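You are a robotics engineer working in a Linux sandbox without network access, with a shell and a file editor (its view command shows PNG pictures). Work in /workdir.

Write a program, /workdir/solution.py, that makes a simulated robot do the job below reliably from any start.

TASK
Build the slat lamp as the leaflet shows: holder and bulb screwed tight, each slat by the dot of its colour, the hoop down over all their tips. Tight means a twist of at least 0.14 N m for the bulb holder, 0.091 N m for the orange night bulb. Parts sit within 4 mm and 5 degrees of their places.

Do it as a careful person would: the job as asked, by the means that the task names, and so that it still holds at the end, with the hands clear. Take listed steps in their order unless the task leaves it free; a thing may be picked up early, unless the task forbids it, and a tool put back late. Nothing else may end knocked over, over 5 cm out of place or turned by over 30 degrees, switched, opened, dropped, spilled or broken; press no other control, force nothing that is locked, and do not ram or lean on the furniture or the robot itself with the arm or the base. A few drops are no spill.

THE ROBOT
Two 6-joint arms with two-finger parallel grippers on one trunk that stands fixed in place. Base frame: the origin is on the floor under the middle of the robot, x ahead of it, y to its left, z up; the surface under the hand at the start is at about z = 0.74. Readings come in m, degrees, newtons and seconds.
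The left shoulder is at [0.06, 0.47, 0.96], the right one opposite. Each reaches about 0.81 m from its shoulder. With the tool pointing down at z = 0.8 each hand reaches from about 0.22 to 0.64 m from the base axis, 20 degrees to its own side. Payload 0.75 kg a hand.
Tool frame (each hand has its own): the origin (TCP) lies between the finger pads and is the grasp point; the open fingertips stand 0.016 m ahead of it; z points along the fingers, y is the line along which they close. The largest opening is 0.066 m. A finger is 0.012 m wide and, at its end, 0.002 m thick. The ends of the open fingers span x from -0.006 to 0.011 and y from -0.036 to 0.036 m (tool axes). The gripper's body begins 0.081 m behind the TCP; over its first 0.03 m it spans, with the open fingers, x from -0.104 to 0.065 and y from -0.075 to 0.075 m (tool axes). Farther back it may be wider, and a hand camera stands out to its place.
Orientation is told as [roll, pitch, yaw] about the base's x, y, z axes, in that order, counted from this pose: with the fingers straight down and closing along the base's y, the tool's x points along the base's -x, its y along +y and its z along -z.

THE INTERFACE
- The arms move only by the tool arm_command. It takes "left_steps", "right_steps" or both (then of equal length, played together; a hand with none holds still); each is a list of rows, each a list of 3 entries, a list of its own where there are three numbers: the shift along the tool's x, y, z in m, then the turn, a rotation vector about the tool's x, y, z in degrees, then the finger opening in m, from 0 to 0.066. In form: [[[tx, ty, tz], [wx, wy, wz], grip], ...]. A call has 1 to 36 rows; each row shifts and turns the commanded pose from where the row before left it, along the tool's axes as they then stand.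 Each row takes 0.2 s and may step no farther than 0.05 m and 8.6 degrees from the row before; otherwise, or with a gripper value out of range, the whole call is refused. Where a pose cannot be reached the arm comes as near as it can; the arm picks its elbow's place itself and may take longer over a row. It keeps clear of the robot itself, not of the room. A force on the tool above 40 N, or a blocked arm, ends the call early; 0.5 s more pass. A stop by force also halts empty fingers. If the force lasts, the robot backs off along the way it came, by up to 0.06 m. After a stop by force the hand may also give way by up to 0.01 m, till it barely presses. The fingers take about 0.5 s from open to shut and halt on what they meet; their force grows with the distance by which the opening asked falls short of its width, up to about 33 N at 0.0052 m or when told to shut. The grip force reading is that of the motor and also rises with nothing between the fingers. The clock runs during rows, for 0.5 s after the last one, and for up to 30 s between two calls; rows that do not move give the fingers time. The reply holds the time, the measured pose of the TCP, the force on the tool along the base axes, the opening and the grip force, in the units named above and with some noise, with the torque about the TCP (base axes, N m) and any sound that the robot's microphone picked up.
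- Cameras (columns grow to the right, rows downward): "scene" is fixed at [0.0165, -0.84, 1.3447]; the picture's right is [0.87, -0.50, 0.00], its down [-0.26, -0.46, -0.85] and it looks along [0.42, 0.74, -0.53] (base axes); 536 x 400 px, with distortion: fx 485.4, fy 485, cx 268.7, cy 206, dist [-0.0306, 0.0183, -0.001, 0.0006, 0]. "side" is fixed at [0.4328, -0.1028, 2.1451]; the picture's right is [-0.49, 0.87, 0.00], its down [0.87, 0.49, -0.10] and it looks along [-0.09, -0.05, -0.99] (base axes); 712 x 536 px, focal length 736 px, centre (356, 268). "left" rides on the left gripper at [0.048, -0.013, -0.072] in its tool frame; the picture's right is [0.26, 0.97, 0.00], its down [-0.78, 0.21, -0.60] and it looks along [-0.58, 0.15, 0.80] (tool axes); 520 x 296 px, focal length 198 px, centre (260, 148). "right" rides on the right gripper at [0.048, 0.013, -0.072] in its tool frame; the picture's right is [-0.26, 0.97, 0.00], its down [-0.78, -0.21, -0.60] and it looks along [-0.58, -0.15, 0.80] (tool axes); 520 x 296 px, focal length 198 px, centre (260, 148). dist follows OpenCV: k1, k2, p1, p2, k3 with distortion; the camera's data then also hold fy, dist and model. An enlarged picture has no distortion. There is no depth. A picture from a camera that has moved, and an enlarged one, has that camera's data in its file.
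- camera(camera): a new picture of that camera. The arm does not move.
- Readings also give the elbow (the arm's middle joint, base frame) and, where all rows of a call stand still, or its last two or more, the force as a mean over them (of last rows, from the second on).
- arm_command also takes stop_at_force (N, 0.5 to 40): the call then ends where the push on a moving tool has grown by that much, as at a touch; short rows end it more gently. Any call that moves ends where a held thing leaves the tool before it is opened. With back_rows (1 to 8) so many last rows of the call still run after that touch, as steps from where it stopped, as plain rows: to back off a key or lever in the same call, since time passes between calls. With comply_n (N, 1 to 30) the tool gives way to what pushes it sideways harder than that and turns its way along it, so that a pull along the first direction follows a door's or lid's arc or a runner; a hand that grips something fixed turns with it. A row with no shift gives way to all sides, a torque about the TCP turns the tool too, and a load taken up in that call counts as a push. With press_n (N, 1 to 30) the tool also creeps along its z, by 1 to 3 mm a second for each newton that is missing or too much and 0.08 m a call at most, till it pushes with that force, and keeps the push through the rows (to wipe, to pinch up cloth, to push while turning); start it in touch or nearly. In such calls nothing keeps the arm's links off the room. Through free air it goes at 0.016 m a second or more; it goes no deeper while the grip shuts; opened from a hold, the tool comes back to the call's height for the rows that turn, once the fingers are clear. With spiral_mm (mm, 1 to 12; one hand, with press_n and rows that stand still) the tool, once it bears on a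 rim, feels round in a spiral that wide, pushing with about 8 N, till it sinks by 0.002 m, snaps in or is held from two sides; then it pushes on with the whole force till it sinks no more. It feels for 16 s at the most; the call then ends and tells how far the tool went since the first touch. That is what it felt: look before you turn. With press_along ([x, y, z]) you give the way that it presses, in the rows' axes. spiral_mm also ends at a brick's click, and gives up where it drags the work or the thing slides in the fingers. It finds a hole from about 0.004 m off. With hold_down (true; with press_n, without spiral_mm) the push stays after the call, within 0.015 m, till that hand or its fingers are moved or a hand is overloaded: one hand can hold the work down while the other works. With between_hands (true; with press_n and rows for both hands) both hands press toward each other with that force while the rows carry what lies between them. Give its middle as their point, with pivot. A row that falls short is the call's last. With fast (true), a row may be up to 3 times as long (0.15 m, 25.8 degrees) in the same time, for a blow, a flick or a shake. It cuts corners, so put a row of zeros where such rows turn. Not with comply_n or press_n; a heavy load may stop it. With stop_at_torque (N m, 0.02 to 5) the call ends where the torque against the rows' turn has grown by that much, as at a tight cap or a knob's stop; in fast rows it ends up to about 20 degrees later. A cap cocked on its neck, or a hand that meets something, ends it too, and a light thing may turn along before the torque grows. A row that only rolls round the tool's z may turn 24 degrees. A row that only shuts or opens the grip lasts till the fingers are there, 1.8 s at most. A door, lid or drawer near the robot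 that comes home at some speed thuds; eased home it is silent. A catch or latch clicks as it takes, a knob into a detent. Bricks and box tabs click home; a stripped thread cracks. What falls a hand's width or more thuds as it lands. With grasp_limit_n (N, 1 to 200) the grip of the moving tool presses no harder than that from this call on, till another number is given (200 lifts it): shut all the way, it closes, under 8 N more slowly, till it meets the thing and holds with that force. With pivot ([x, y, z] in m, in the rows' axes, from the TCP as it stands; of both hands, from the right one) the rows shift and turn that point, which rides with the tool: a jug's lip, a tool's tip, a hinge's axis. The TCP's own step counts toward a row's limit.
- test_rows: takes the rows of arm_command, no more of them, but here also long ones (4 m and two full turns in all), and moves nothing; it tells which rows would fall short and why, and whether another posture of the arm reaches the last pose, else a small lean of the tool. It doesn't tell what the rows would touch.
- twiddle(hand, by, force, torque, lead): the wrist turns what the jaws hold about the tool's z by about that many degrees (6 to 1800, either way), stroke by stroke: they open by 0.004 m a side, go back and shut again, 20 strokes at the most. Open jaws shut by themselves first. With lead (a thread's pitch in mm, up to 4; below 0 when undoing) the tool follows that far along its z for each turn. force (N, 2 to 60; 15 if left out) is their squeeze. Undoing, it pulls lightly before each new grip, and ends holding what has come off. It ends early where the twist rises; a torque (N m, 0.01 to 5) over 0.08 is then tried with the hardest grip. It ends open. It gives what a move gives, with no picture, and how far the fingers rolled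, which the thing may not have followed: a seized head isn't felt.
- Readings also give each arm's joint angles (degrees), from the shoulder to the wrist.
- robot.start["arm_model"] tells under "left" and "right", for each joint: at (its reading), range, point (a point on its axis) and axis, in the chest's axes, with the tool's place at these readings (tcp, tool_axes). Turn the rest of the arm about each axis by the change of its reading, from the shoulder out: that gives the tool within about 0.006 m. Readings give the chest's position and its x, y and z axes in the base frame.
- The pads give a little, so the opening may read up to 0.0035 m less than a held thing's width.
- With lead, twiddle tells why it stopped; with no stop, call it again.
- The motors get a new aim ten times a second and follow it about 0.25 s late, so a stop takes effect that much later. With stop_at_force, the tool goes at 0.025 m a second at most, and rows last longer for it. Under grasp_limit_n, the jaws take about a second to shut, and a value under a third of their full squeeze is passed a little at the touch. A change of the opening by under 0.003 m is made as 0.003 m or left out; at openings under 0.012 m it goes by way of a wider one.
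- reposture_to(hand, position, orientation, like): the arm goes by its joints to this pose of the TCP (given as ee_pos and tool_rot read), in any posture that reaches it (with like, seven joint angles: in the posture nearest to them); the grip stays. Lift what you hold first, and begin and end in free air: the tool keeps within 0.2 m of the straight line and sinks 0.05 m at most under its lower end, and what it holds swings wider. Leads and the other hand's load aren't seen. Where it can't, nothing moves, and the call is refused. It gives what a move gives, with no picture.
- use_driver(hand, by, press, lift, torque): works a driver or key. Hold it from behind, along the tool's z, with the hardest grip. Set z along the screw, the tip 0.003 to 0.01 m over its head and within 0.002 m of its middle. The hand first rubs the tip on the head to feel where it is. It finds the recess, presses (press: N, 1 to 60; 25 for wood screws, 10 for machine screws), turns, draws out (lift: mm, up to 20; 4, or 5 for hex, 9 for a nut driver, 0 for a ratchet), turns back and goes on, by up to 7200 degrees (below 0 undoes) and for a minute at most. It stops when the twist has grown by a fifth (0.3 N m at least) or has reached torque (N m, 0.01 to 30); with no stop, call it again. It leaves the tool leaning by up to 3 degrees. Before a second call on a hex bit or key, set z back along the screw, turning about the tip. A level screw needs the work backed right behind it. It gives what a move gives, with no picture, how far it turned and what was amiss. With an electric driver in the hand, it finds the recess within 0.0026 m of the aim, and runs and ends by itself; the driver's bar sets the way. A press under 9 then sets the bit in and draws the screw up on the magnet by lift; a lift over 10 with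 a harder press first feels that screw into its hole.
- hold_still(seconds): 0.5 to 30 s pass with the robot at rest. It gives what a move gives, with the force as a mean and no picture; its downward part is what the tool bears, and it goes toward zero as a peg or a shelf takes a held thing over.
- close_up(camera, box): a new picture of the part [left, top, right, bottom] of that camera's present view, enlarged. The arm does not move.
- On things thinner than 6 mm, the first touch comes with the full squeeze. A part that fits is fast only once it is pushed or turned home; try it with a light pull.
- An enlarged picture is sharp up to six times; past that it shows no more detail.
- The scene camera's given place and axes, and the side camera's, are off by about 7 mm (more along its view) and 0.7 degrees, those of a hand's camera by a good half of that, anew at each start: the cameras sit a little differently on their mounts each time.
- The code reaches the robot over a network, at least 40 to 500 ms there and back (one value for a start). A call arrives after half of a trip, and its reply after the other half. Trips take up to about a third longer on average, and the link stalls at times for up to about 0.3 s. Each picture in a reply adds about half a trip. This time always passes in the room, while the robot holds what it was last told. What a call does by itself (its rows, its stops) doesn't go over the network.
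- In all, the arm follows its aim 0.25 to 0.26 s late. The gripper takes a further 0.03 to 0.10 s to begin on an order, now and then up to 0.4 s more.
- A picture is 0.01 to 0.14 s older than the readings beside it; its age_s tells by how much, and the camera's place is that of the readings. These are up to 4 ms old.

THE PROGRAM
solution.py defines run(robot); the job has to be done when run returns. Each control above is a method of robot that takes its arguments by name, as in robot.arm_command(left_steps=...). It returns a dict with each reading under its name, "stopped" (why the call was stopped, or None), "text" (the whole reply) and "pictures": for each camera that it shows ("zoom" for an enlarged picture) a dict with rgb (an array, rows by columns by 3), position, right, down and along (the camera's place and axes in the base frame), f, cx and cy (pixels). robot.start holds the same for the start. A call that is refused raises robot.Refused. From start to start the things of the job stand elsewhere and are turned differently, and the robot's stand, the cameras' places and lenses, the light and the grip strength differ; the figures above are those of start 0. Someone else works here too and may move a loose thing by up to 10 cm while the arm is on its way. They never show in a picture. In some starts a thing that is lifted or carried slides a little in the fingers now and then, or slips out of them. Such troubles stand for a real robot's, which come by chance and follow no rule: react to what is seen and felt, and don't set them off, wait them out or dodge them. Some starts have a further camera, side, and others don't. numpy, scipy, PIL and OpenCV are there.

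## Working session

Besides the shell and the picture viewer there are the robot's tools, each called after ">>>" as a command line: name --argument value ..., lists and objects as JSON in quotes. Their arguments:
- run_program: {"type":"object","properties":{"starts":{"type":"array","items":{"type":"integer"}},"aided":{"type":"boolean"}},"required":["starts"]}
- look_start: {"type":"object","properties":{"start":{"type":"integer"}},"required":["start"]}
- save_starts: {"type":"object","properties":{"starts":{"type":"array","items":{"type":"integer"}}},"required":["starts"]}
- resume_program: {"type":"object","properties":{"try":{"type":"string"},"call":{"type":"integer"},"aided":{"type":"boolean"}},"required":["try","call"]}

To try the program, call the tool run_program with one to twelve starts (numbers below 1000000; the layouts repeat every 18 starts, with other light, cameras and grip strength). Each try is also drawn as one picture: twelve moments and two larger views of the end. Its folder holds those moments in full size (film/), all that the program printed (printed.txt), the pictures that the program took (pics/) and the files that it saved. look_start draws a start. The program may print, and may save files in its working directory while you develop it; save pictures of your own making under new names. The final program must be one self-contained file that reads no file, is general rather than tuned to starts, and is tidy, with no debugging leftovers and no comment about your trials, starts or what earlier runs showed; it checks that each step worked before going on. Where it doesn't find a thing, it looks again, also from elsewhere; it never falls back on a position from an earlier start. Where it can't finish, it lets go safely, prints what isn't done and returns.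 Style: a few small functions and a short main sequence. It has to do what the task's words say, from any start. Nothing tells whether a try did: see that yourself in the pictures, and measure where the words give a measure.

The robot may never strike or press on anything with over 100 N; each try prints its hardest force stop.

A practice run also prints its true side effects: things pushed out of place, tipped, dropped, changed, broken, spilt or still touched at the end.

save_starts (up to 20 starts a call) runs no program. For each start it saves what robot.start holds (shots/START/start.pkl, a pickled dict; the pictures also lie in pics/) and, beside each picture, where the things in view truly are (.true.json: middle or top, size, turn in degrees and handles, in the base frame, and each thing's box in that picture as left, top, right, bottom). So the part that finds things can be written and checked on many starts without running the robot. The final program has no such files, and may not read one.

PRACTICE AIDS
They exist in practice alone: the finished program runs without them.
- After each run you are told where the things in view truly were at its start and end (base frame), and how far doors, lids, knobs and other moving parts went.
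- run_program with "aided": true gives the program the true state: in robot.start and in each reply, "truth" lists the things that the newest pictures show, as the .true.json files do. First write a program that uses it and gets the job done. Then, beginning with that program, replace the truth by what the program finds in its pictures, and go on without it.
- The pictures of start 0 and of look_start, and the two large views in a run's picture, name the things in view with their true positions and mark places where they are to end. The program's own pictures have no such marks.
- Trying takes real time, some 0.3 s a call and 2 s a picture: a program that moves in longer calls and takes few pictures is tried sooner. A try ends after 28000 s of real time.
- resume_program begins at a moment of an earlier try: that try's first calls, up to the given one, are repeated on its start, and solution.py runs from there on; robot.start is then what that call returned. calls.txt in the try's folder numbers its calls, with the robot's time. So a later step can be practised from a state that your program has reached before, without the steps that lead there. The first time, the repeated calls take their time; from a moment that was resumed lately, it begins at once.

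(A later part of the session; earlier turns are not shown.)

View /workdir/m.png

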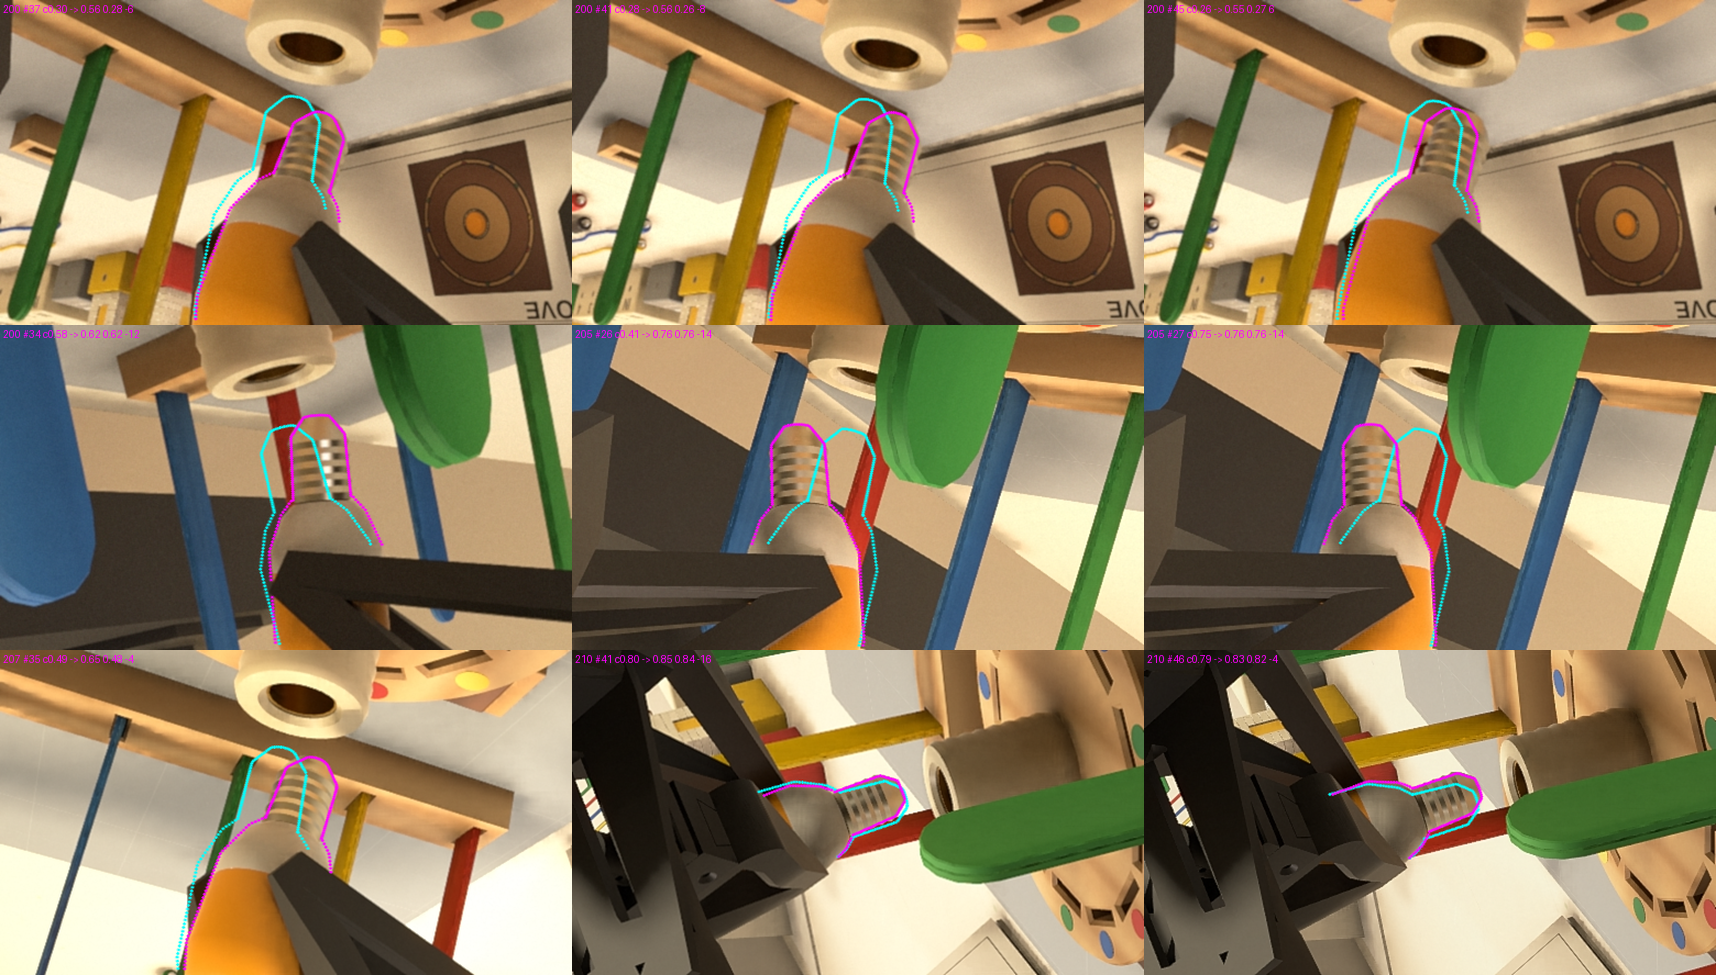

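```bash
cd /workdir && wc -l src/* && cat mk.sh && cat src/10_head.py src/20_arm.py
```

```text
  185 src/10_head.py
  176 src/20_arm.py
  129 src/25_room.py
   77 src/30_lamp.py
  177 src/40_sight.py
  104 src/50_moves.py
  149 src/60_look.py
  152 src/65_find.py
  126 src/70_handle.py
   86 src/80_build.py
 1361 total
#!/bin/sh
# usage: mk.sh [test files]  -> development build; mk.sh final -> plain build
cd /workdir
if [ "$1" = final ]; then cat src/*.py > solution.py; else cat src/*.py dev/trace.py "$@" dev/rec.py > solution.py; fi
(cat src/*.py; echo "run=globals().get('run')"; cat dev/rec.py) > dev/lib.py
python3 -m py_compile solution.py
"""Builds the slat lamp: holder, bulb, twelve slats and the hoop, in the leaflet's order.

The arms' readings are some degrees off, so each arm first calibrates itself on the dots of the
lamp's base. After that every part is measured in the hand cameras before it is taken, while it is
held and once it is placed. Lengths are in metres, angles in radians, places in the base frame.
"""
import itertools
from collections import namedtuple
from functools import cached_property

import cv2
import numpy as np
from scipy.ndimage import gaussian_filter
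from scipy.optimize import least_squares, linear_sum_assignment
from scipy.sparse.csgraph import dijkstra
from scipy.spatial.transform import Rotation
from scipy.special import softmax

MM, DEG = 0.001, np.pi / 180
X, Y, Z = np.eye(3)

# The kit.
TABLE_Z, MAT_Z, RACK_Z, DISC_Z = 0.740, 0.751, 0.766, 0.781
DOT_RING, DOT_RADIUS, SLOT_RING = 57 * MM, 4.3 * MM, 48 * MM
SLOT_ANGLES, SLOT_DEPTH = np.arange(12) * 30 * DEG, 16 * MM
SLOT_ORDER = (0, 1, 11, 2, 3, 4, 8, 9, 10, 5, 6, 7)  # as in the leaflet: far, left, right, near
SLAT, FOOT = np.array([18, 3, 125]) * MM, np.array([[-9, 0, 0], [9, 0, 0]]) * MM
SLAT_COLOURS = ("red", "yellow", "green", "blue")
HUES = {"red": (1, 0.5), "yellow": (0.3, 2.2), "green": (-0.55, 0.85), "blue": (-0.35, -0.2),  # as hue() gives them
        "cream": (0.07, 0.22), "orange": (0.36, 0.9), "brown": (0.35, 0.33)}

# The arms.
UPPER_ARM, FOREARM, HAND, REACH = 0.30594, 0.3, 0.1997, 0.602
JOINT_LOW = np.array([-170, -178, 0, -170, 12, -171]) * DEG
JOINT_HIGH = np.array([170, -12, 143, 170, 122, 171]) * DEG
FRICTION = np.array([0.12, 0.4, 0.2, 0.09, 0.14, 0.05]) * DEG  # how far each joint trails its command
WIDE, LIFT = 66 * MM, 28 * MM
CLEAR = 0.42  # how clearly a part has to show


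class Trouble(Exception):
    """A step that did not work."""


class NoWay(Trouble):
    """A place that an arm cannot get to."""


# ---------------------------------------------------------------- geometry

def unit(v):
    return v / np.linalg.norm(v, axis=-1, keepdims=True)


def turn(rotvec):
    return Rotation.from_rotvec(rotvec).as_matrix()


def rotvec(matrix):
    return Rotation.from_matrix(matrix).as_rotvec()


def about(axis, angle):
    """Rotation matrices about the x, y or z axis (0, 1, 2), for one angle or an array of them."""
    i, j = (axis + 1) % 3, (axis + 2) % 3
    m = np.zeros(np.shape(angle) + (3, 3))
    m[..., axis, axis] = 1
    m[..., i, i] = m[..., j, j] = np.cos(angle)
    m[..., j, i] = np.sin(angle)
    m[..., i, j] = -m[..., j, i]
    return m


def heading(angle):
    return np.stack([np.cos(angle), np.sin(angle), np.zeros_like(angle)], -1)


def pose(position=(0, 0, 0), axes=np.eye(3)):
    position = np.asarray(position, float)
    m = np.zeros(np.broadcast_shapes(position.shape[:-1], axes.shape[:-2]) + (4, 4))
    m[..., :3, :3], m[..., :3, 3], m[..., 3, 3] = axes, position, 1
    return m


def place(frame, points):
    """Points given in a frame, in the frame's parent."""
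    return points @ frame[:3, :3].T + frame[:3, 3]


def shifted(frame, shift):
    return pose(shift) @ frame


def nudged(frame, change):
    """The frame after a shift and a turn (six numbers) along and about its own axes."""
    return frame @ pose(change[:3], turn(change[3:6]))


def sizes(*six):
    """Three shifts in mm and three turns in degrees."""
    return np.array(six) * np.repeat([MM, DEG], 3)


def pointing(direction):
    """Axes with z along a direction that is not plumb, and x as far up as it can be."""
    z = unit(direction)
    y = unit(np.cross(z, Z))
    return np.stack([np.cross(y, z), y, z], -1)


def downward(yaw, lean=0.0, roll=0.0):
    """Axes of a tool that points down, turned by yaw, then tipped about its own y and x."""
    return about(2, yaw) @ np.diag([-1.0, 1, -1]) @ about(1, lean) @ about(0, roll)


inverse = np.linalg.inv
WRIST_TO_TOOL = np.array([[0, 0, 1.0], [0, 1, 0], [-1, 0, 0]])


def links(shoulder, q):
    """Elbow, wrist and tool frame at the joint angles q, given the frame in which the shoulder is fixed."""
    upper = shoulder[:3, :3] @ about(2, q[..., 0]) @ about(1, q[..., 1])
    fore = upper @ about(1, q[..., 2])
    axes = fore @ about(0, q[..., 3]) @ about(1, q[..., 4]) @ about(0, q[..., 5]) @ WRIST_TO_TOOL
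    elbow = shoulder[:3, 3] + UPPER_ARM * upper[..., 0]
    wrist = elbow + FOREARM * fore[..., 0]
    return elbow, wrist, pose(wrist + HAND * axes[..., 2], axes)


def joint_angles(shoulder, tool):
    """Joint angles, elbow up, for a tool frame; the arm is straight where it is out of reach."""
    tool = inverse(shoulder) @ tool
    w = tool[..., :3, 3] - HAND * tool[..., :3, 2]
    span = np.linalg.norm(w, axis=-1)
    bend = np.arccos(np.clip((span ** 2 - UPPER_ARM ** 2 - FOREARM ** 2) / (2 * UPPER_ARM * FOREARM), -1, 1))
    waist = np.arctan2(w[..., 1], w[..., 0])
    lift = -np.arcsin(w[..., 2] / span) - np.arctan2(FOREARM * np.sin(bend), UPPER_ARM + FOREARM * np.cos(bend))
    m = np.swapaxes(about(2, waist) @ about(1, lift + bend), -1, -2) @ tool[..., :3, :3] @ WRIST_TO_TOOL.T
    return np.stack([waist, lift, bend, np.arctan2(m[..., 1, 0], -m[..., 2, 0]),
                     np.arccos(np.clip(m[..., 0, 0], -1, 1)), np.arctan2(m[..., 0, 1], m[..., 0, 2])], -1)


def camera_frame(picture):
    axes = np.array([picture["right"], picture["down"], picture["along"]]).T
    return pose(picture["position"], turn(rotvec(axes)))


class View:
    """A picture together with the true frame of its camera."""

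    def __init__(self, picture, frame, joints=None):
        self.rgb = np.asarray(picture["rgb"])
        self.smooth = cv2.GaussianBlur(self.rgb, (0, 0), 0.8)
        self.hiding, self.floor = np.zeros((0, 4)), 0  # balls that may hide things in it, and a level that does
        self.focal, self.centre = picture["f"], np.array([picture["cx"], picture["cy"]])
        self.frame, self.joints = frame, joints

    def pixels(self, points, frame=None):
        frame = self.frame if frame is None else frame
        local = (points - frame[:3, 3]) @ frame[:3, :3]
        return local[..., :2] / np.maximum(local[..., 2:], 1e-3) * self.focal + self.centre

    def shows(self, pixels, margin=1):
        return np.all((pixels > margin) & (pixels < np.array(self.rgb.shape[1::-1]) - margin), -1)

    def sees(self, points, margin=1):
        return self.shows(self.pixels(points), margin) & (points[:, 2] > self.floor) & in_sight(self.frame[:3, 3], points, self.hiding)

    def colours(self, pixels, image=None):
        """Colours at a two-dimensional array of pixels."""
        image = self.rgb if image is None else image
        u = np.clip(pixels - 0.5, -9, 9999).astype(np.float32)
        return cv2.remap(image, u, None, cv2.INTER_LINEAR, borderMode=cv2.BORDER_REPLICATE).astype(np.float32)

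    def from_above(self, middle, half, step):
        """The level square round a point as seen from straight above: columns along x, rows along y."""
        return self.colours(self.pixels(level_grid(middle, half, step)))


def level_grid(middle, half, step):
    count = int(round(half / step))
    line = np.arange(-count, count + 1) * step
    return middle + line[None, :, None] * X + line[:, None, None] * Y


# ---------------------------------------------------------------- the arms

class Arm:
    """One arm with its hand camera. Its poses are true ones: the readings corrected by calibration."""

    # How large the errors may be: joint offsets, shift and turn of the shoulder, shift and turn of the camera.
    ERROR_SIZE = np.r_[np.array([1, 0.6, 0.5, 2.5, 2.5, 4]) * DEG, sizes(8, 8, 8, 0.6, 0.6, 0.6), sizes(4, 4, 4, 0.4, 0.4, 0.4)]

    def __init__(self, robot, side):
        self.robot, self.side, self.reply = robot, side, robot.start
        self.read_shoulder = pose(np.add(robot.start["chest position"], robot.start["arm_model"][side]["point"][1]))
        self.command = self.read_pose()
        self.read_mount = inverse(self.command) @ camera_frame(robot.start["pictures"][side])
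        self.size = np.array(robot.start["pictures"][side]["rgb"].shape[1::-1])
        self.lens = View(robot.start["pictures"][side], None)
        self.errors, self.sightings = np.zeros(18), []
        self.goal, self.slack, self.sag = self.joints(), np.zeros(6), np.zeros(6)
        self.opening, self.load, self.hold, self.parked = WIDE, None, None, False

    def read(self, name):
        return np.array(self.reply[f"{self.side}_{name}"], float)

    def read_pose(self):
        axes = Rotation.from_euler("xyz", self.read("tool_rot"), degrees=True).as_matrix()
        return pose(self.read("ee_pos"), axes @ downward(0.0))

    def joints(self):
        return joint_angles(self.read_shoulder, self.read_pose())

    @property
    def shoulder(self):
        return nudged(self.read_shoulder, self.errors[6:12])

    @property
    def mount(self):
        return nudged(self.read_mount, self.errors[12:])

    def tool(self, q=None):
        return links(self.shoulder, (self.joints() if q is None else q) + self.errors[:6])[2]

    def solve(self, tool):
        return joint_angles(self.shoulder, tool) - self.errors[:6]

    def reaches(self, tool, reach=REACH):
        q = self.solve(tool)
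        span = np.linalg.norm(tool[..., :3, 3] - HAND * tool[..., :3, 2] - self.shoulder[:3, 3], axis=-1)
        return (span < reach) & np.all((q > JOINT_LOW) & (q < JOINT_HIGH), -1)

    def balls(self):
        """Balls that fill the hand and what it holds, in the tool's frame."""
        if self.load is None:
            return hand_balls(self.opening)
        return np.r_[hand_balls(self.read("width")), place_balls(self.hold, self.load.balls)]

    def body(self):
        """Boxes round upper arm, forearm, hand and fingers."""
        elbow, wrist, tool = links(self.shoulder, self.joints() + self.errors[:6])
        return [beam(self.shoulder[:3, 3], elbow, 0.09), beam(elbow, wrist, 0.08),
                Thing("hand", tool @ pose([-0.022, 0, -0.24]), (0.19, 0.165, 0.176)),
                Thing("fingers", tool @ pose([0, 0, -0.064]), (0.06, self.opening + 0.054, 0.08))]

    def send(self, commands, **options):
        """Plays commanded tool frames, one a row."""
        for first in range(0, len(commands), 36):
            rows = []
            for command in commands[first:first + 36]:
                step = inverse(self.command) @ command
                rows.append([step[:3, 3].tolist(), (rotvec(step[:3, :3]) / DEG).tolist(), float(self.opening)])
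                self.command = command
            self.reply = self.robot.arm_command(**{f"{self.side}_steps": rows}, **options)
            if self.load is not None:
                self.load.frame = self.tool() @ self.hold
            if self.reply["stopped"] or "out of reach" in self.reply["text"]:
                self.command, self.goal = self.read_pose(), self.joints()
                raise Trouble(f"the {self.side} arm {self.reply['stopped'] or 'fell short'}")

    def friction(self, q):
        """The shoulder's friction grows with the load of the outstretched arm."""
        return FRICTION + np.eye(6)[1] * 1.55 * DEG * np.linalg.norm(links(np.eye(4), q)[1][:2])

    def follow(self, path, rest=1):
        """Runs through joint angles, one set a row, leading each joint by what friction and sag hold back."""
        commands, self.parked = [], False
        for q in list(path) + [path[-1]] * rest:
            change = q - self.goal
            self.slack = np.where(abs(change) > 0.01 * DEG, np.sign(change) * self.friction(q), self.slack)
            commands.append(links(self.read_shoulder, q + self.slack - self.sag)[2])
            self.goal = q
        self.send(commands)

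    def settle(self):
        """Learns the sag from where the joints have come to rest in free air."""
        self.sag, self.goal = self.sag + self.joints() - self.goal, self.joints()

    def swing(self, end):
        """Moves to a set of joint angles, easing in and out."""
        tools = self.tool(np.linspace(self.goal, end, 9))
        steps = inverse(tools[:-1]) @ tools[1:]
        rows = 8 * max(np.linalg.norm(steps[:, :3, 3], axis=1).max() / 0.022,
                       np.linalg.norm(rotvec(steps[:, :3, :3]), axis=1).max() / (4.8 * DEG))
        ease = (1 - np.cos(np.linspace(0, np.pi, int(rows) + 4)[1:])) / 2
        self.follow(self.goal + ease[:, None] * (end - self.goal))
        self.settle()

    def slide(self, target, step=5 * MM):
        """Moves the tool in a straight line."""
        start = self.tool(self.goal)
        shift, spin = target[:3, 3] - start[:3, 3], rotvec(target[:3, :3] @ start[:3, :3].T)
        rows = int(max(np.linalg.norm(shift) / step, np.linalg.norm(spin) / (3 * DEG))) + 1
        part = np.linspace(0, 1, rows + 1)[1:, None]
        self.follow(self.solve(pose(start[:3, 3] + part * shift, turn(part * spin) @ start[:3, :3])))

    def rise(self, height=LIFT):
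        self.slide(shifted(self.tool(), height * Z))
        self.settle()

    def steer(self, target, hold=np.eye(4), free=True):
        """A fine step of the tool, or of a frame that it holds, toward a target. Tells how far off it is then.

        The arm follows small turns only in jumps, so the step is a pure shift: the best of many that are tried
        on a model of the joints' friction.
        """
        if free:
            self.settle()
        random, play = np.random.default_rng(0), self.friction(self.goal)
        shift = (target - self.tool(self.goal) @ hold)[:3, 3]
        for spread in (4 * MM, 1.5 * MM, 0.4 * MM):
            shifts = shift + random.normal(0, spread, (1500, 3))
            changes = joint_angles(self.read_shoulder, shifted(self.command, shifts)) - joint_angles(self.read_shoulder, self.command)
            taken_up = np.clip(self.slack + 0.9 * changes, -play, play) - self.slack
            misses = (self.tool(self.goal + changes - taken_up) @ hold - target)[:, :3, 3]
            best = np.linalg.norm(np.c_[misses / MM * [3, 3, 1], taken_up / (0.3 * DEG)], axis=1).argmin()
            shift = shifts[best]
        self.goal, self.slack = self.goal + changes[best] - taken_up[best], self.slack + taken_up[best]
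        self.send(shifted(self.command, np.outer((0.5, 1, 1), shift)), comply_n=30)
        return (self.tool() @ hold - target)[:3, 3]

    def grip(self, opening, **options):
        self.opening = opening
        self.send([self.command] * 3, **options)
        return self.read("width")

    def look(self, points=None):
        """A new picture, enlarged round the given points if there are any."""
        if points is None:
            reply = self.robot.camera(camera=self.side)
        else:
            pixels = np.clip(self.lens.pixels(points, self.tool() @ self.mount), 0, self.size)
            low, high = pixels.min(0), pixels.max(0)
            size = self.size * np.clip(((high - low) / self.size).max(), 1 / 6, 1)
            corner = np.clip((low + high - size) / 2, 0, self.size - size)
            reply = self.robot.close_up(camera=self.side, box=np.r_[corner, corner + size].round().astype(int).tolist())
        picture, = reply["pictures"].values()
        q = joint_angles(self.read_shoulder, camera_frame(picture) @ inverse(self.read_mount))
        return View(picture, self.tool(q) @ self.mount, q)

    def calibrate(self, lamp, loose):
        """Fits the arm's errors to all that it has seen of the lamp's dots; if loose, the lamp's frame too."""
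        def misfit(scaled):
            self.errors = scaled[:18] * self.ERROR_SIZE
            dots = dots_of(nudged(lamp, scaled[18:] * freedom))
            cameras = self.tool(np.array([view.joints for view, _, _ in self.sightings])) @ self.mount
            off = [(view.pixels(dots[numbers], camera) - pixels).ravel() / view.focal * 1000
                   for camera, (view, numbers, pixels) in zip(cameras, self.sightings)]
            return np.concatenate(off + [scaled])

        freedom = sizes(100, 100, 0, 0, 0, 10) * loose
        best = np.r_[self.errors / self.ERROR_SIZE, np.zeros(6)]
        for loss in ("linear", "soft_l1"):
            best = least_squares(misfit, best, loss=loss).x
        misfit(best)
        for view, _, _ in self.sightings:
            view.frame = self.tool(view.joints) @ self.mount
        return nudged(lamp, best[18:] * freedom)
```

```bash
cd /workdir && cat src/25_room.py src/30_lamp.py src/40_sight.py
```

```text
# ---------------------------------------------------------------- keeping clear of things

class Thing:
    """Something that takes up room: a box of this size that stands on the origin of its frame."""

    def __init__(self, name, frame, size, colour=None):
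        self.name, self.frame, self.size, self.colour = name, frame, np.array(size, float), colour
        self.on_lamp = False

    def distances(self, points):
        outside = abs((points - self.middle) @ self.frame[:3, :3]) - self.size / 2
        return np.linalg.norm(np.maximum(outside, 0), axis=-1) + np.minimum(outside.max(-1), 0)

    @property
    def middle(self):
        return place(self.frame, Z * self.size / 2)

    @property
    def corners(self):
        return place(self.frame, np.array(list(itertools.product((-0.5, 0.5), (-0.5, 0.5), (0, 1)))) * self.size)

    @cached_property
    def balls(self):
        """Balls that fill it, as rows of x, y, z and radius in its own frame."""
        radius = max(self.size.min() / 2, 3 * MM)
        room = np.maximum(self.size / 2 - radius, 0)
        centres = itertools.product(*(np.linspace(-r, r, int(np.ceil(r / radius)) + 1) for r in room))
        return np.array([(x, y, z + self.size[2] / 2, radius) for x, y, z in centres])


CLUTTER = Thing("whatever else lies about", pose([0.6, 0, TABLE_Z - 0.2]), (2, 3, 0.28))


def place_balls(frame, balls):
    return np.c_[place(frame, balls[:, :3]), balls[:, 3]]


def beam(start, end, width):
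    return Thing("arm", pose(start, pointing(end - start)), (width, width, np.linalg.norm(end - start)))


def hand_balls(opening):
    """Balls that fill a gripper, as rows of x, y, z and radius in the tool's frame."""
    balls = [(0, y, -88, 24) for y in range(-60, 61, 20)] + [(x, 0, -118, 29) for x in (-88, -62, -36)]
    balls += [(53, y, -84, 17) for y in (-24, -8, 8, 24)] + [(36, 0, -108, 24), (0, 0, -125, 36)]
    balls += [(0, 0, z, 45) for z in (-165, -200)]
    for z, side in itertools.product((15, 11, 6, 0, -7, -15, -25, -37, -50, -64), (-1, 1)):
        half_width, outer, radius = (np.interp(z, (-55, -15, 16), along) for along in ((28, 16, 6), (27, 14, 2), (10, 6, 1)))
        balls += [(2 + x * (half_width - radius), side * (opening / MM / 2 + outer - radius), z, radius) for x in (-1, 0, 1)]
    return np.array(balls) * MM


def gaps(arm, q, things, balls):
    """How far the arm, with these balls at its tool, is from the nearest thing at each set of joint angles."""
    elbow, wrist, tool = links(arm.shoulder, q + arm.errors[:6])
    forearm = wrist[:, None] + np.linspace(0.15, 1, 6)[:, None] * (elbow - wrist)[:, None]
    centres = np.concatenate([balls[:, :3] @ np.swapaxes(tool[:, :3, :3], 1, 2) + tool[:, None, :3, 3], forearm], 1)
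    radii = np.broadcast_to(np.r_[balls[:, 3], [0.04] * 6], centres.shape[:2])
    result = np.full(radii.shape, 0.05)
    for thing in things:
        extent = abs(thing.frame[:3, :3]) @ thing.size / 2
        near = (abs(centres - thing.middle) - extent).max(-1) < radii + 0.05
        result[near] = np.minimum(result[near], thing.distances(centres[near]) - radii[near])
    return result.min(1, initial=0.05)


def waypoints(arm, start, end, count):
    """Joint angles at random round the way between two sets of them, most of them higher up."""
    random = np.random.default_rng(count)
    ends = arm.tool(np.array([start, end]))[random.integers(2, size=count)]
    shifts = random.normal(0, 0.03, (count, 3)) + random.uniform(0, 0.16, (count, 1)) * Z
    lifted = shifted(ends, shifts)
    between = start + random.uniform(-0.2, 1.2, (count, 1)).clip(0, 1) * (end - start)
    between += random.normal(0, np.array([5, 6, 14, 8, 12, 10]) * DEG, (count, 6))
    between[:, 1] -= random.uniform(0, 25 * DEG, count)
    between = between.clip(JOINT_LOW + DEG, JOINT_HIGH - DEG)
    return np.r_[arm.solve(lifted[arm.reaches(lifted)]), between[arm.reaches(arm.tool(between))]]


def find_route(arm, end, things, balls):
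    """Corners of a way to the joint angles end that keeps clear of the things."""
    ends = np.array([arm.goal, end])
    end_gaps, end_heights = gaps(arm, ends, things, balls), gaps(arm, ends, [CLUTTER], balls)
    end_places = arm.tool(ends)[:, :3, 3]

    def clear(q, margin):
        away = np.linalg.norm(arm.tool(q)[:, None, :3, 3] - end_places, axis=2)
        return ((gaps(arm, q, things, balls) > np.minimum(margin, (end_gaps - 1.5 * MM + 0.2 * away).min(1)))
                & (gaps(arm, q, [CLUTTER], balls) > np.minimum(0, (end_heights - 10 * MM + 0.3 * away).min(1))))

    for margin, count in ((22 * MM, 60), (16 * MM, 120), (11 * MM, 250)):
        nodes = waypoints(arm, *ends, count)
        nodes = np.r_[ends, nodes[clear(nodes, margin)]]
        lengths = np.linalg.norm((nodes[:, None] - nodes) * [0.55, 0.55, 0.4, 0.25, 0.3, 0.15], axis=2)
        costs, proven = lengths + 0.08, set()
        for _ in range(4 * count):
            total, before = dijkstra(costs, indices=0, return_predecessors=True)
            if np.isinf(total[1]):
                break
            chain = [1]
            while chain[0]:
                chain.insert(0, before[chain[0]])
            for a, b in set(zip(chain, chain[1:])) - proven:
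                if not clear(np.linspace(nodes[a], nodes[b], int(lengths[a, b] / (8 * MM)) + 3), margin).all():
                    costs[a, b] = costs[b, a] = 0
                    break
                proven.add((a, b))
            else:
                return nodes[chain[1:]]
    raise NoWay(f"there is no free way for the {arm.side} arm")


def fixtures(board):
    """What stands still round the lamp's base: table, mat, the robot's plate, racks, stand and leaflet."""
    def block(name, x, y, z, size, tip=0.0):
        return Thing(name, board @ pose([x, y, z - DISC_Z], about(1, tip)), size)

    return [Thing("table", pose([0.6, 0, TABLE_Z - 0.2]), (2, 3, 0.2)),
            Thing("robot's plate", pose([-0.1, 0, TABLE_Z]), (0.62, 1.3, 0.1)),
            *(Thing("shoulder", pose([0.06, y, TABLE_Z]), (0.14, 0.14, 0.26)) for y in (-0.47, 0.47)),
            block("mat", -0.015, 0, TABLE_Z, (0.32, 0.76, MAT_Z - TABLE_Z)),
            block("plate", 0, 0, MAT_Z, (0.15, 0.15, 0.02)),
            block("disc", 0, 0, MAT_Z, (0.125, 0.125, DISC_Z - MAT_Z)),
            block("rack", -0.012, 0.155, MAT_Z, (0.28, 0.032, RACK_Z - MAT_Z)),
            block("rack", -0.012, -0.155, MAT_Z, (0.28, 0.032, RACK_Z - MAT_Z)),
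            block("stand", 0.0495, -0.3, MAT_Z, (0.028, 0.028, RACK_Z - MAT_Z)),
            block("leaflet", 0.208, 0, TABLE_Z - 0.023, (0.1, 0.45, 0.31), 27 * DEG)]


# ---------------------------------------------------------------- seeing the lamp's base

def dots_of(lamp):
    return place(lamp, DOT_RING * heading(SLOT_ANGLES))


def find_slot_ring(view, middle, half):
    """Where the ring of dark slots shows near a point: its score and the pixels of the dots round it."""
    top = view.from_above(middle, half + 0.06, MM).max(2)
    dark = cv2.morphologyEx(top, cv2.MORPH_BLACKHAT, np.ones((9, 9), np.uint8))
    grid = level_grid(np.zeros(3), 0.06, MM)
    best = (-1, None)
    for scale, yaw in itertools.product(np.linspace(0.85, 1.15, 7), np.arange(-12, 13, 4) * DEG):
        outward = heading(SLOT_ANGLES + yaw)
        slots = (abs(grid @ outward.T - scale * SLOT_RING) < 2 * MM) & (abs(grid @ np.cross(Z, outward).T) < 9 * MM)
        pattern = cv2.GaussianBlur(slots.any(2).astype(np.float32), (0, 0), 1.5)
        _, score, _, at = cv2.minMaxLoc(cv2.matchTemplate(dark, pattern, cv2.TM_CCOEFF_NORMED))
        if score > best[0]:
            centre = middle + np.array([at[0] * MM - half, at[1] * MM - half, 0])
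            best = (score, view.pixels(centre + scale * DOT_RING * outward))
    return best


def find_dot(view, point, search):
    """The pixel of the round dot near a point of the disc, or None."""
    step = 0.25 * MM
    patch = view.from_above(point, search + 6 * MM, step)
    radius = np.linalg.norm(level_grid(np.zeros(3), 6 * MM, step), axis=2)
    window = (radius < DOT_RADIUS + 1.4 * MM).astype(np.float32)
    disc = np.clip((DOT_RADIUS - radius) / (0.6 * MM) + 0.5, 0, 1)
    disc = ((disc - np.average(disc, weights=window)) * window).astype(np.float32)
    explained, variation = 0, 60 * window.sum()
    for channel in cv2.split(patch):
        explained += cv2.matchTemplate(channel, disc, cv2.TM_CCORR) ** 2 / (disc ** 2).sum()
        variation += (cv2.matchTemplate(channel ** 2, window, cv2.TM_CCORR)
                      - cv2.matchTemplate(channel, window, cv2.TM_CCORR) ** 2 / window.sum())
    match = explained / variation
    _, score, _, (i, j) = cv2.minMaxLoc(match)
    if score < 0.6 or not 0 < min(i, j) <= max(i, j) < len(match) - 1:
        return None
    peak = [k + (a - c) / (2 * (a - 2 * b + c)) for k, (a, b, c) in ((i, match[j, i - 1:i + 2]), (j, match[j - 1:j + 2, i]))]
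    found = point + np.r_[np.array(peak) - (len(match) - 1) / 2, 0] * step
    return view.pixels(found) if view.shows(view.pixels(found + DOT_RADIUS * heading(SLOT_ANGLES))).all() else None


def find_dots(view, lamp, search):
    """The dots that show: their numbers and their pixels."""
    found = {k: find_dot(view, dot, search) for k, dot in enumerate(dots_of(lamp))}
    numbers = [k for k in found if found[k] is not None]
    return numbers, np.array([found[k] for k in numbers]).reshape(-1, 2)


def fit_lamp(view, lamp, numbers, pixels, free=sizes(50, 50, 30, 9, 9, 12)):
    """The lamp's frame that puts its dots at these pixels; free tells how far it may move each way."""
    def misfit(scaled):
        off = view.pixels(dots_of(nudged(lamp, scaled * free))[numbers]) - pixels
        return np.r_[off.ravel() / view.focal * 1000, scaled]

    rough = least_squares(misfit, np.zeros(6)).x
    return nudged(lamp, least_squares(misfit, rough, loss="soft_l1").x * free)


def sight_lamp(view, lamp, half):
    """Dots of the empty base in a picture whose camera may be far off: their numbers and pixels, or None."""
    score, pixels = find_slot_ring(view, lamp[:3, 3], half)
    if score < 0.3:
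        return None
    numbers, camera = list(range(12)), view.frame
    for search in (6 * MM, 4 * MM, 2 * MM):
        view.frame = lamp @ inverse(fit_lamp(view, lamp, numbers, pixels)) @ view.frame
        numbers, pixels = find_dots(view, lamp, search)
        if len(numbers) < 6:
            break
    view.frame = camera
    return (numbers, pixels) if len(numbers) >= 6 else None


# ---------------------------------------------------------------- seeing the parts

def lathe(*profile):
    """Points of a round body, from pairs of height and radius in mm."""
    ring = heading(np.arange(36) * 10 * DEG)
    return np.concatenate([height * Z + radius * ring for height, radius in profile]) * MM


def spiral(radius, low, high):
    return (np.linspace(low, high, 24)[:, None] * Z + radius * heading(np.arange(24) * 105 * DEG)) * MM


def slat_shape():
    rim = [(-1, 0, 0), (1, 0, 0)] + [(np.cos(a), 116, np.sin(a)) for a in np.linspace(0, np.pi, 11)]
    return np.array([(x * r, y, z + up * r) for x, z, up in rim for r, y in ((9, 0.7), (9, -0.7), (8.3, 1.5), (8.3, -1.5))]) * MM


# The convex pieces of each part, in its own frame.
SHAPES = {"slat": [slat_shape()],
          "holder": [lathe((0, 14.2), (3, 14.7), (36, 14.7), (38, 14.2))],
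          "bulb": [lathe((18, 7), (21, 9.5), (29, 12.7), (49, 12.8), (55.5, 11), (59, 7), (60, 3)), lathe((0, 3), (4, 6), (18, 6.5))],
          "hoop": [lathe((0, 59.5), (15, 59.5))]}
# Points at which each part shows its colour.
PAINT = {"slat": spiral(0, 20, 115), "holder": spiral(11, 7, 31), "bulb": spiral(6, 36, 52), "hoop": spiral(48, 12, 12)}


def in_sight(camera, points, balls):
    """Whether each point is seen from the camera's place without a ball in between."""
    way, to_balls = camera - points, balls[:, :3] - points[..., None, :]
    along = (to_balls * unit(way)[..., None, :]).sum(-1)
    between = (along > 0) & (along < np.linalg.norm(way, axis=-1, keepdims=True) - 35 * MM)
    return ~(between & ((to_balls ** 2).sum(-1) - along ** 2 < (balls[:, 3] + MM) ** 2)).any(-1)


def outline(view, name, frame):
    """Points on the part's outline in a picture, their outward normals there, and the part's mask."""
    points, normals, mask = [], [], np.zeros(view.rgb.shape[:2], np.uint8)
    for shape in SHAPES[name]:
        corners = place(frame, shape)
        corners = corners[cv2.convexHull(view.pixels(corners).astype(np.float32), returnPoints=False)[:, 0]]
        pixels = view.pixels(corners)
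        sides = np.roll(pixels, -1, 0) - pixels
        ends = np.r_[0, np.cumsum(np.linalg.norm(sides, axis=1))]
        at = np.interp(np.arange(1, ends[-1], np.clip(ends[-1] / 150, 2, 5)), ends, np.arange(len(ends)))[:2000]
        side = at.astype(int)
        points.append(corners[side] + (at - side)[:, None] * (np.roll(corners, -1, 0) - corners)[side])
        normals.append(unit(sides[side] @ [[0, -1], [1, 0]]))
        cv2.fillConvexPoly(mask, (np.clip(pixels - 0.5, -3e4, 3e4) * 16).astype(np.int32), 1, shift=4)
    points, normals = np.concatenate(points), np.concatenate(normals)
    keep = view.sees(points, 4) & (view.colours((view.pixels(points) + 2 * normals)[None], mask)[0] == 0)
    return points[keep], normals[keep], mask


def hue(colours):
    """Colours without their brightness: how much redder than green and how much greener than blue they are."""
    return -np.diff(np.log(colours + 8.0))


def colour_match(colours, name):
    """From 0 to 1, how like the named colour these are, allowing for light that makes it paler or deeper."""
    seen, known = hue(colours), np.array(HUES[name])
    depth = np.clip(seen @ known / (known @ known), 0.55, 1.3)
    off = np.linalg.norm(seen - depth[..., None] * known, axis=-1) / (0.16 + 0.12 * np.linalg.norm(known))
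    return np.exp(-off ** 2) * (colours.max(-1) > (100 if name in ("cream", "orange") else 30))


def colour_change(colours, axis):
    """How the colour changes along an axis of a picture; mere shading counts for less."""
    light = np.log(colours + 20)
    return 2 * np.gradient(light - 0.6 * light.mean(-1, keepdims=True), axis=axis)


def edge_offsets(view, points, normals, mask, reach):
    """How far outward from each point of an outline the picture puts the edge, how surely, and the contrast."""
    step = max(0.7, reach / 14)
    offsets = np.arange(-16, 17) * step
    lines = view.pixels(points)[:, None] + offsets[:, None] * normals[:, None]
    colours, inside = view.colours(lines, view.smooth), view.colours(lines, mask) > 0
    bins = tuple(np.moveaxis(colours // 8, -1, 0).astype(int))
    shares = []
    for part in (inside, ~inside & (offsets > 0)):
        counts = np.zeros((32, 32, 32))
        np.add.at(counts, bins, part / (part.sum() + 1))
        shares.append(gaussian_filter(counts, 1)[bins] + 2e-5)
    belongs = np.clip(np.log(shares[0] / shares[1]), -2, 2)
    edges = 1 - 0.04 / (np.linalg.norm(colour_change(colours, 1), axis=-1) + 0.04)
    evidence = 0.5 * (np.cumsum(belongs, 1) - belongs / 2) + 4 * edges - 2 * (offsets / reach) ** 2
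    weights = softmax(evidence, axis=1)
    mean = weights @ offsets
    return mean, np.sqrt(weights @ offsets ** 2 - mean ** 2 + step ** 2 / 2), edges[:, 15:18].max(1)


def clearness(view, thing, frame):
    """From 0 to 1, how well a picture shows a part at a frame: its outline, on every side, and its colour."""
    points, normals, mask = outline(view, thing.name, frame)
    if len(points) < 20:
        return 0
    contrasts, sides = edge_offsets(view, points, normals, mask, 4)[2], np.exp(6 * (normals @ normals.T - 1))
    score = (contrasts.mean() + (sides @ contrasts / sides.sum(1)).min()) / 2
    colours = paint(view, thing.name, frame)
    if thing.colour and len(colours) > 3:
        light = np.log(colours.max(1) + 8)
        score *= min(1, 1.7 * np.mean(colour_match(colours, thing.colour) * (light > np.median(light) - 0.4)))
    return score


def paint(view, name, frame):
    points = place(frame, PAINT[name])
    return view.colours(view.pixels(points)[None], view.smooth)[0, view.sees(points)]


def outline_misfit(view, name, frame, pivot, freedom, reach):
    """For each point of the outline: how the freedoms move it, its share, and where the edge is and how surely."""
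    points, normals, mask = outline(view, name, frame)
    if len(points) < 10:
        return np.zeros((0, 9))
    scale = view.focal / np.linalg.norm(points - view.frame[:3, 3], axis=1).mean()
    tries = [view.pixels(place(nudged(pivot, 0.01 * step) @ inverse(pivot), points)) for step in np.diag(freedom)]
    slopes = ((np.array(tries) - view.pixels(points)) * normals).sum(-1).T / 0.01
    shares = 1 / np.exp(30 * (normals @ normals.T - 1)).sum(1)  # short sides count as much as long ones
    return np.column_stack([slopes, shares, *edge_offsets(view, points, normals, mask, max(reach * scale, 4))[:2]])


def fit_part(views, thing, pivot, freedom, starts):
    """Fits a part's outline to the pictures, moving it along and about the axes of pivot by about freedom.

    Tells how clearly it shows then, and if it does, the part keeps its new frame.
    """
    best, on_pivot = (0, thing.frame), inverse(pivot) @ thing.frame
    for change in np.random.default_rng(0).normal(0, 1, (starts, 6)) * (np.arange(starts)[:, None] > 0):
        for reach in np.array([6, 6, 4, 3, 2, 1.5, 1, 0.6]) * MM:
            moved = nudged(pivot, change * freedom)
            table = np.concatenate([outline_misfit(view, thing.name, moved @ on_pivot, moved, freedom, reach) for view in views])
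            slopes, (shares, offsets, spreads), step = table[:, :6], table[:, 6:].T, np.zeros(6)
            for loose in (6, 3, 2):
                weights = 3 * shares / (spreads ** 2 + ((offsets - slopes @ step) / loose) ** 2)
                step = np.linalg.solve(slopes.T * weights @ slopes + np.eye(6), slopes.T * weights @ offsets - change)
            change = change + step
        frame = nudged(pivot, change * freedom) @ on_pivot
        score = np.mean([clearness(view, thing, frame) for view in views]) - 0.002 * change @ change
        best = max(best, (score, frame), key=lambda fit: fit[0])
    if best[0] > CLEAR:
        thing.frame = best[1]
    return best[0]


def edge_field(image):
    """The strength of the edge at each pixel, times the cosine and the sine of twice its direction."""
    across, down = (colour_change(cv2.GaussianBlur(image, (0, 0), 1), axis) for axis in (1, 0))
    change = np.sqrt((across ** 2 + down ** 2).sum(-1, keepdims=True))
    return np.dstack([(across ** 2 - down ** 2).sum(-1), 2 * (across * down).sum(-1)]) / (change + 1e-6) / (change + 0.02)


def scan(view, thing, frames, half):
    """Slides the look of a part at each of the frames over a level square; the best matches come first."""
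    step, camera, level = 1.5 * MM, view.frame[:3, 3], place(frames[0], Z * thing.size / 2)
    pad, found = round(thing.size.max() / 2 / step) + 8, []
    top = view.from_above(level, half + pad * step, step)
    field = np.dstack([edge_field(top), colour_match(top, thing.colour)]).astype(np.float32)
    field *= view.shows(view.pixels(level_grid(level, half + pad * step, step)), 3)[..., None]

    def flat(points):
        on_level = camera + (points - camera) * (level[2] - camera[2]) / (points[:, 2:] - camera[2])
        return np.clip((on_level - level)[:, :2] / step + pad, 0, 2 * pad)

    for frame in frames:
        mask, painted = np.zeros((2 * pad + 1, 2 * pad + 1, 3), np.float32), np.zeros((2 * pad + 1,) * 2)
        for shape in SHAPES[thing.name]:
            cv2.fillConvexPoly(mask, cv2.convexHull((16 * flat(place(frame, shape))).astype(np.int32)), (1, 1, 1), shift=4)
        np.add.at(painted, tuple(flat(place(frame, PAINT[thing.name])).round().astype(int).T[::-1]), 0.02)
        edges = edge_field(mask)
        match = cv2.matchTemplate(field, np.dstack([edges / np.linalg.norm(edges, axis=2).sum(), painted]).astype(np.float32), cv2.TM_CCORR)
        for j, i in np.argwhere((match == cv2.dilate(match, np.ones((15, 15)))) & (match > 0.6)):
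            found.append((match[j, i], shifted(frame, np.r_[np.array([i, j]) - len(match) // 2, 0] * step)))
    return [frame for _, frame in sorted(found, key=lambda match: -match[0])]
```

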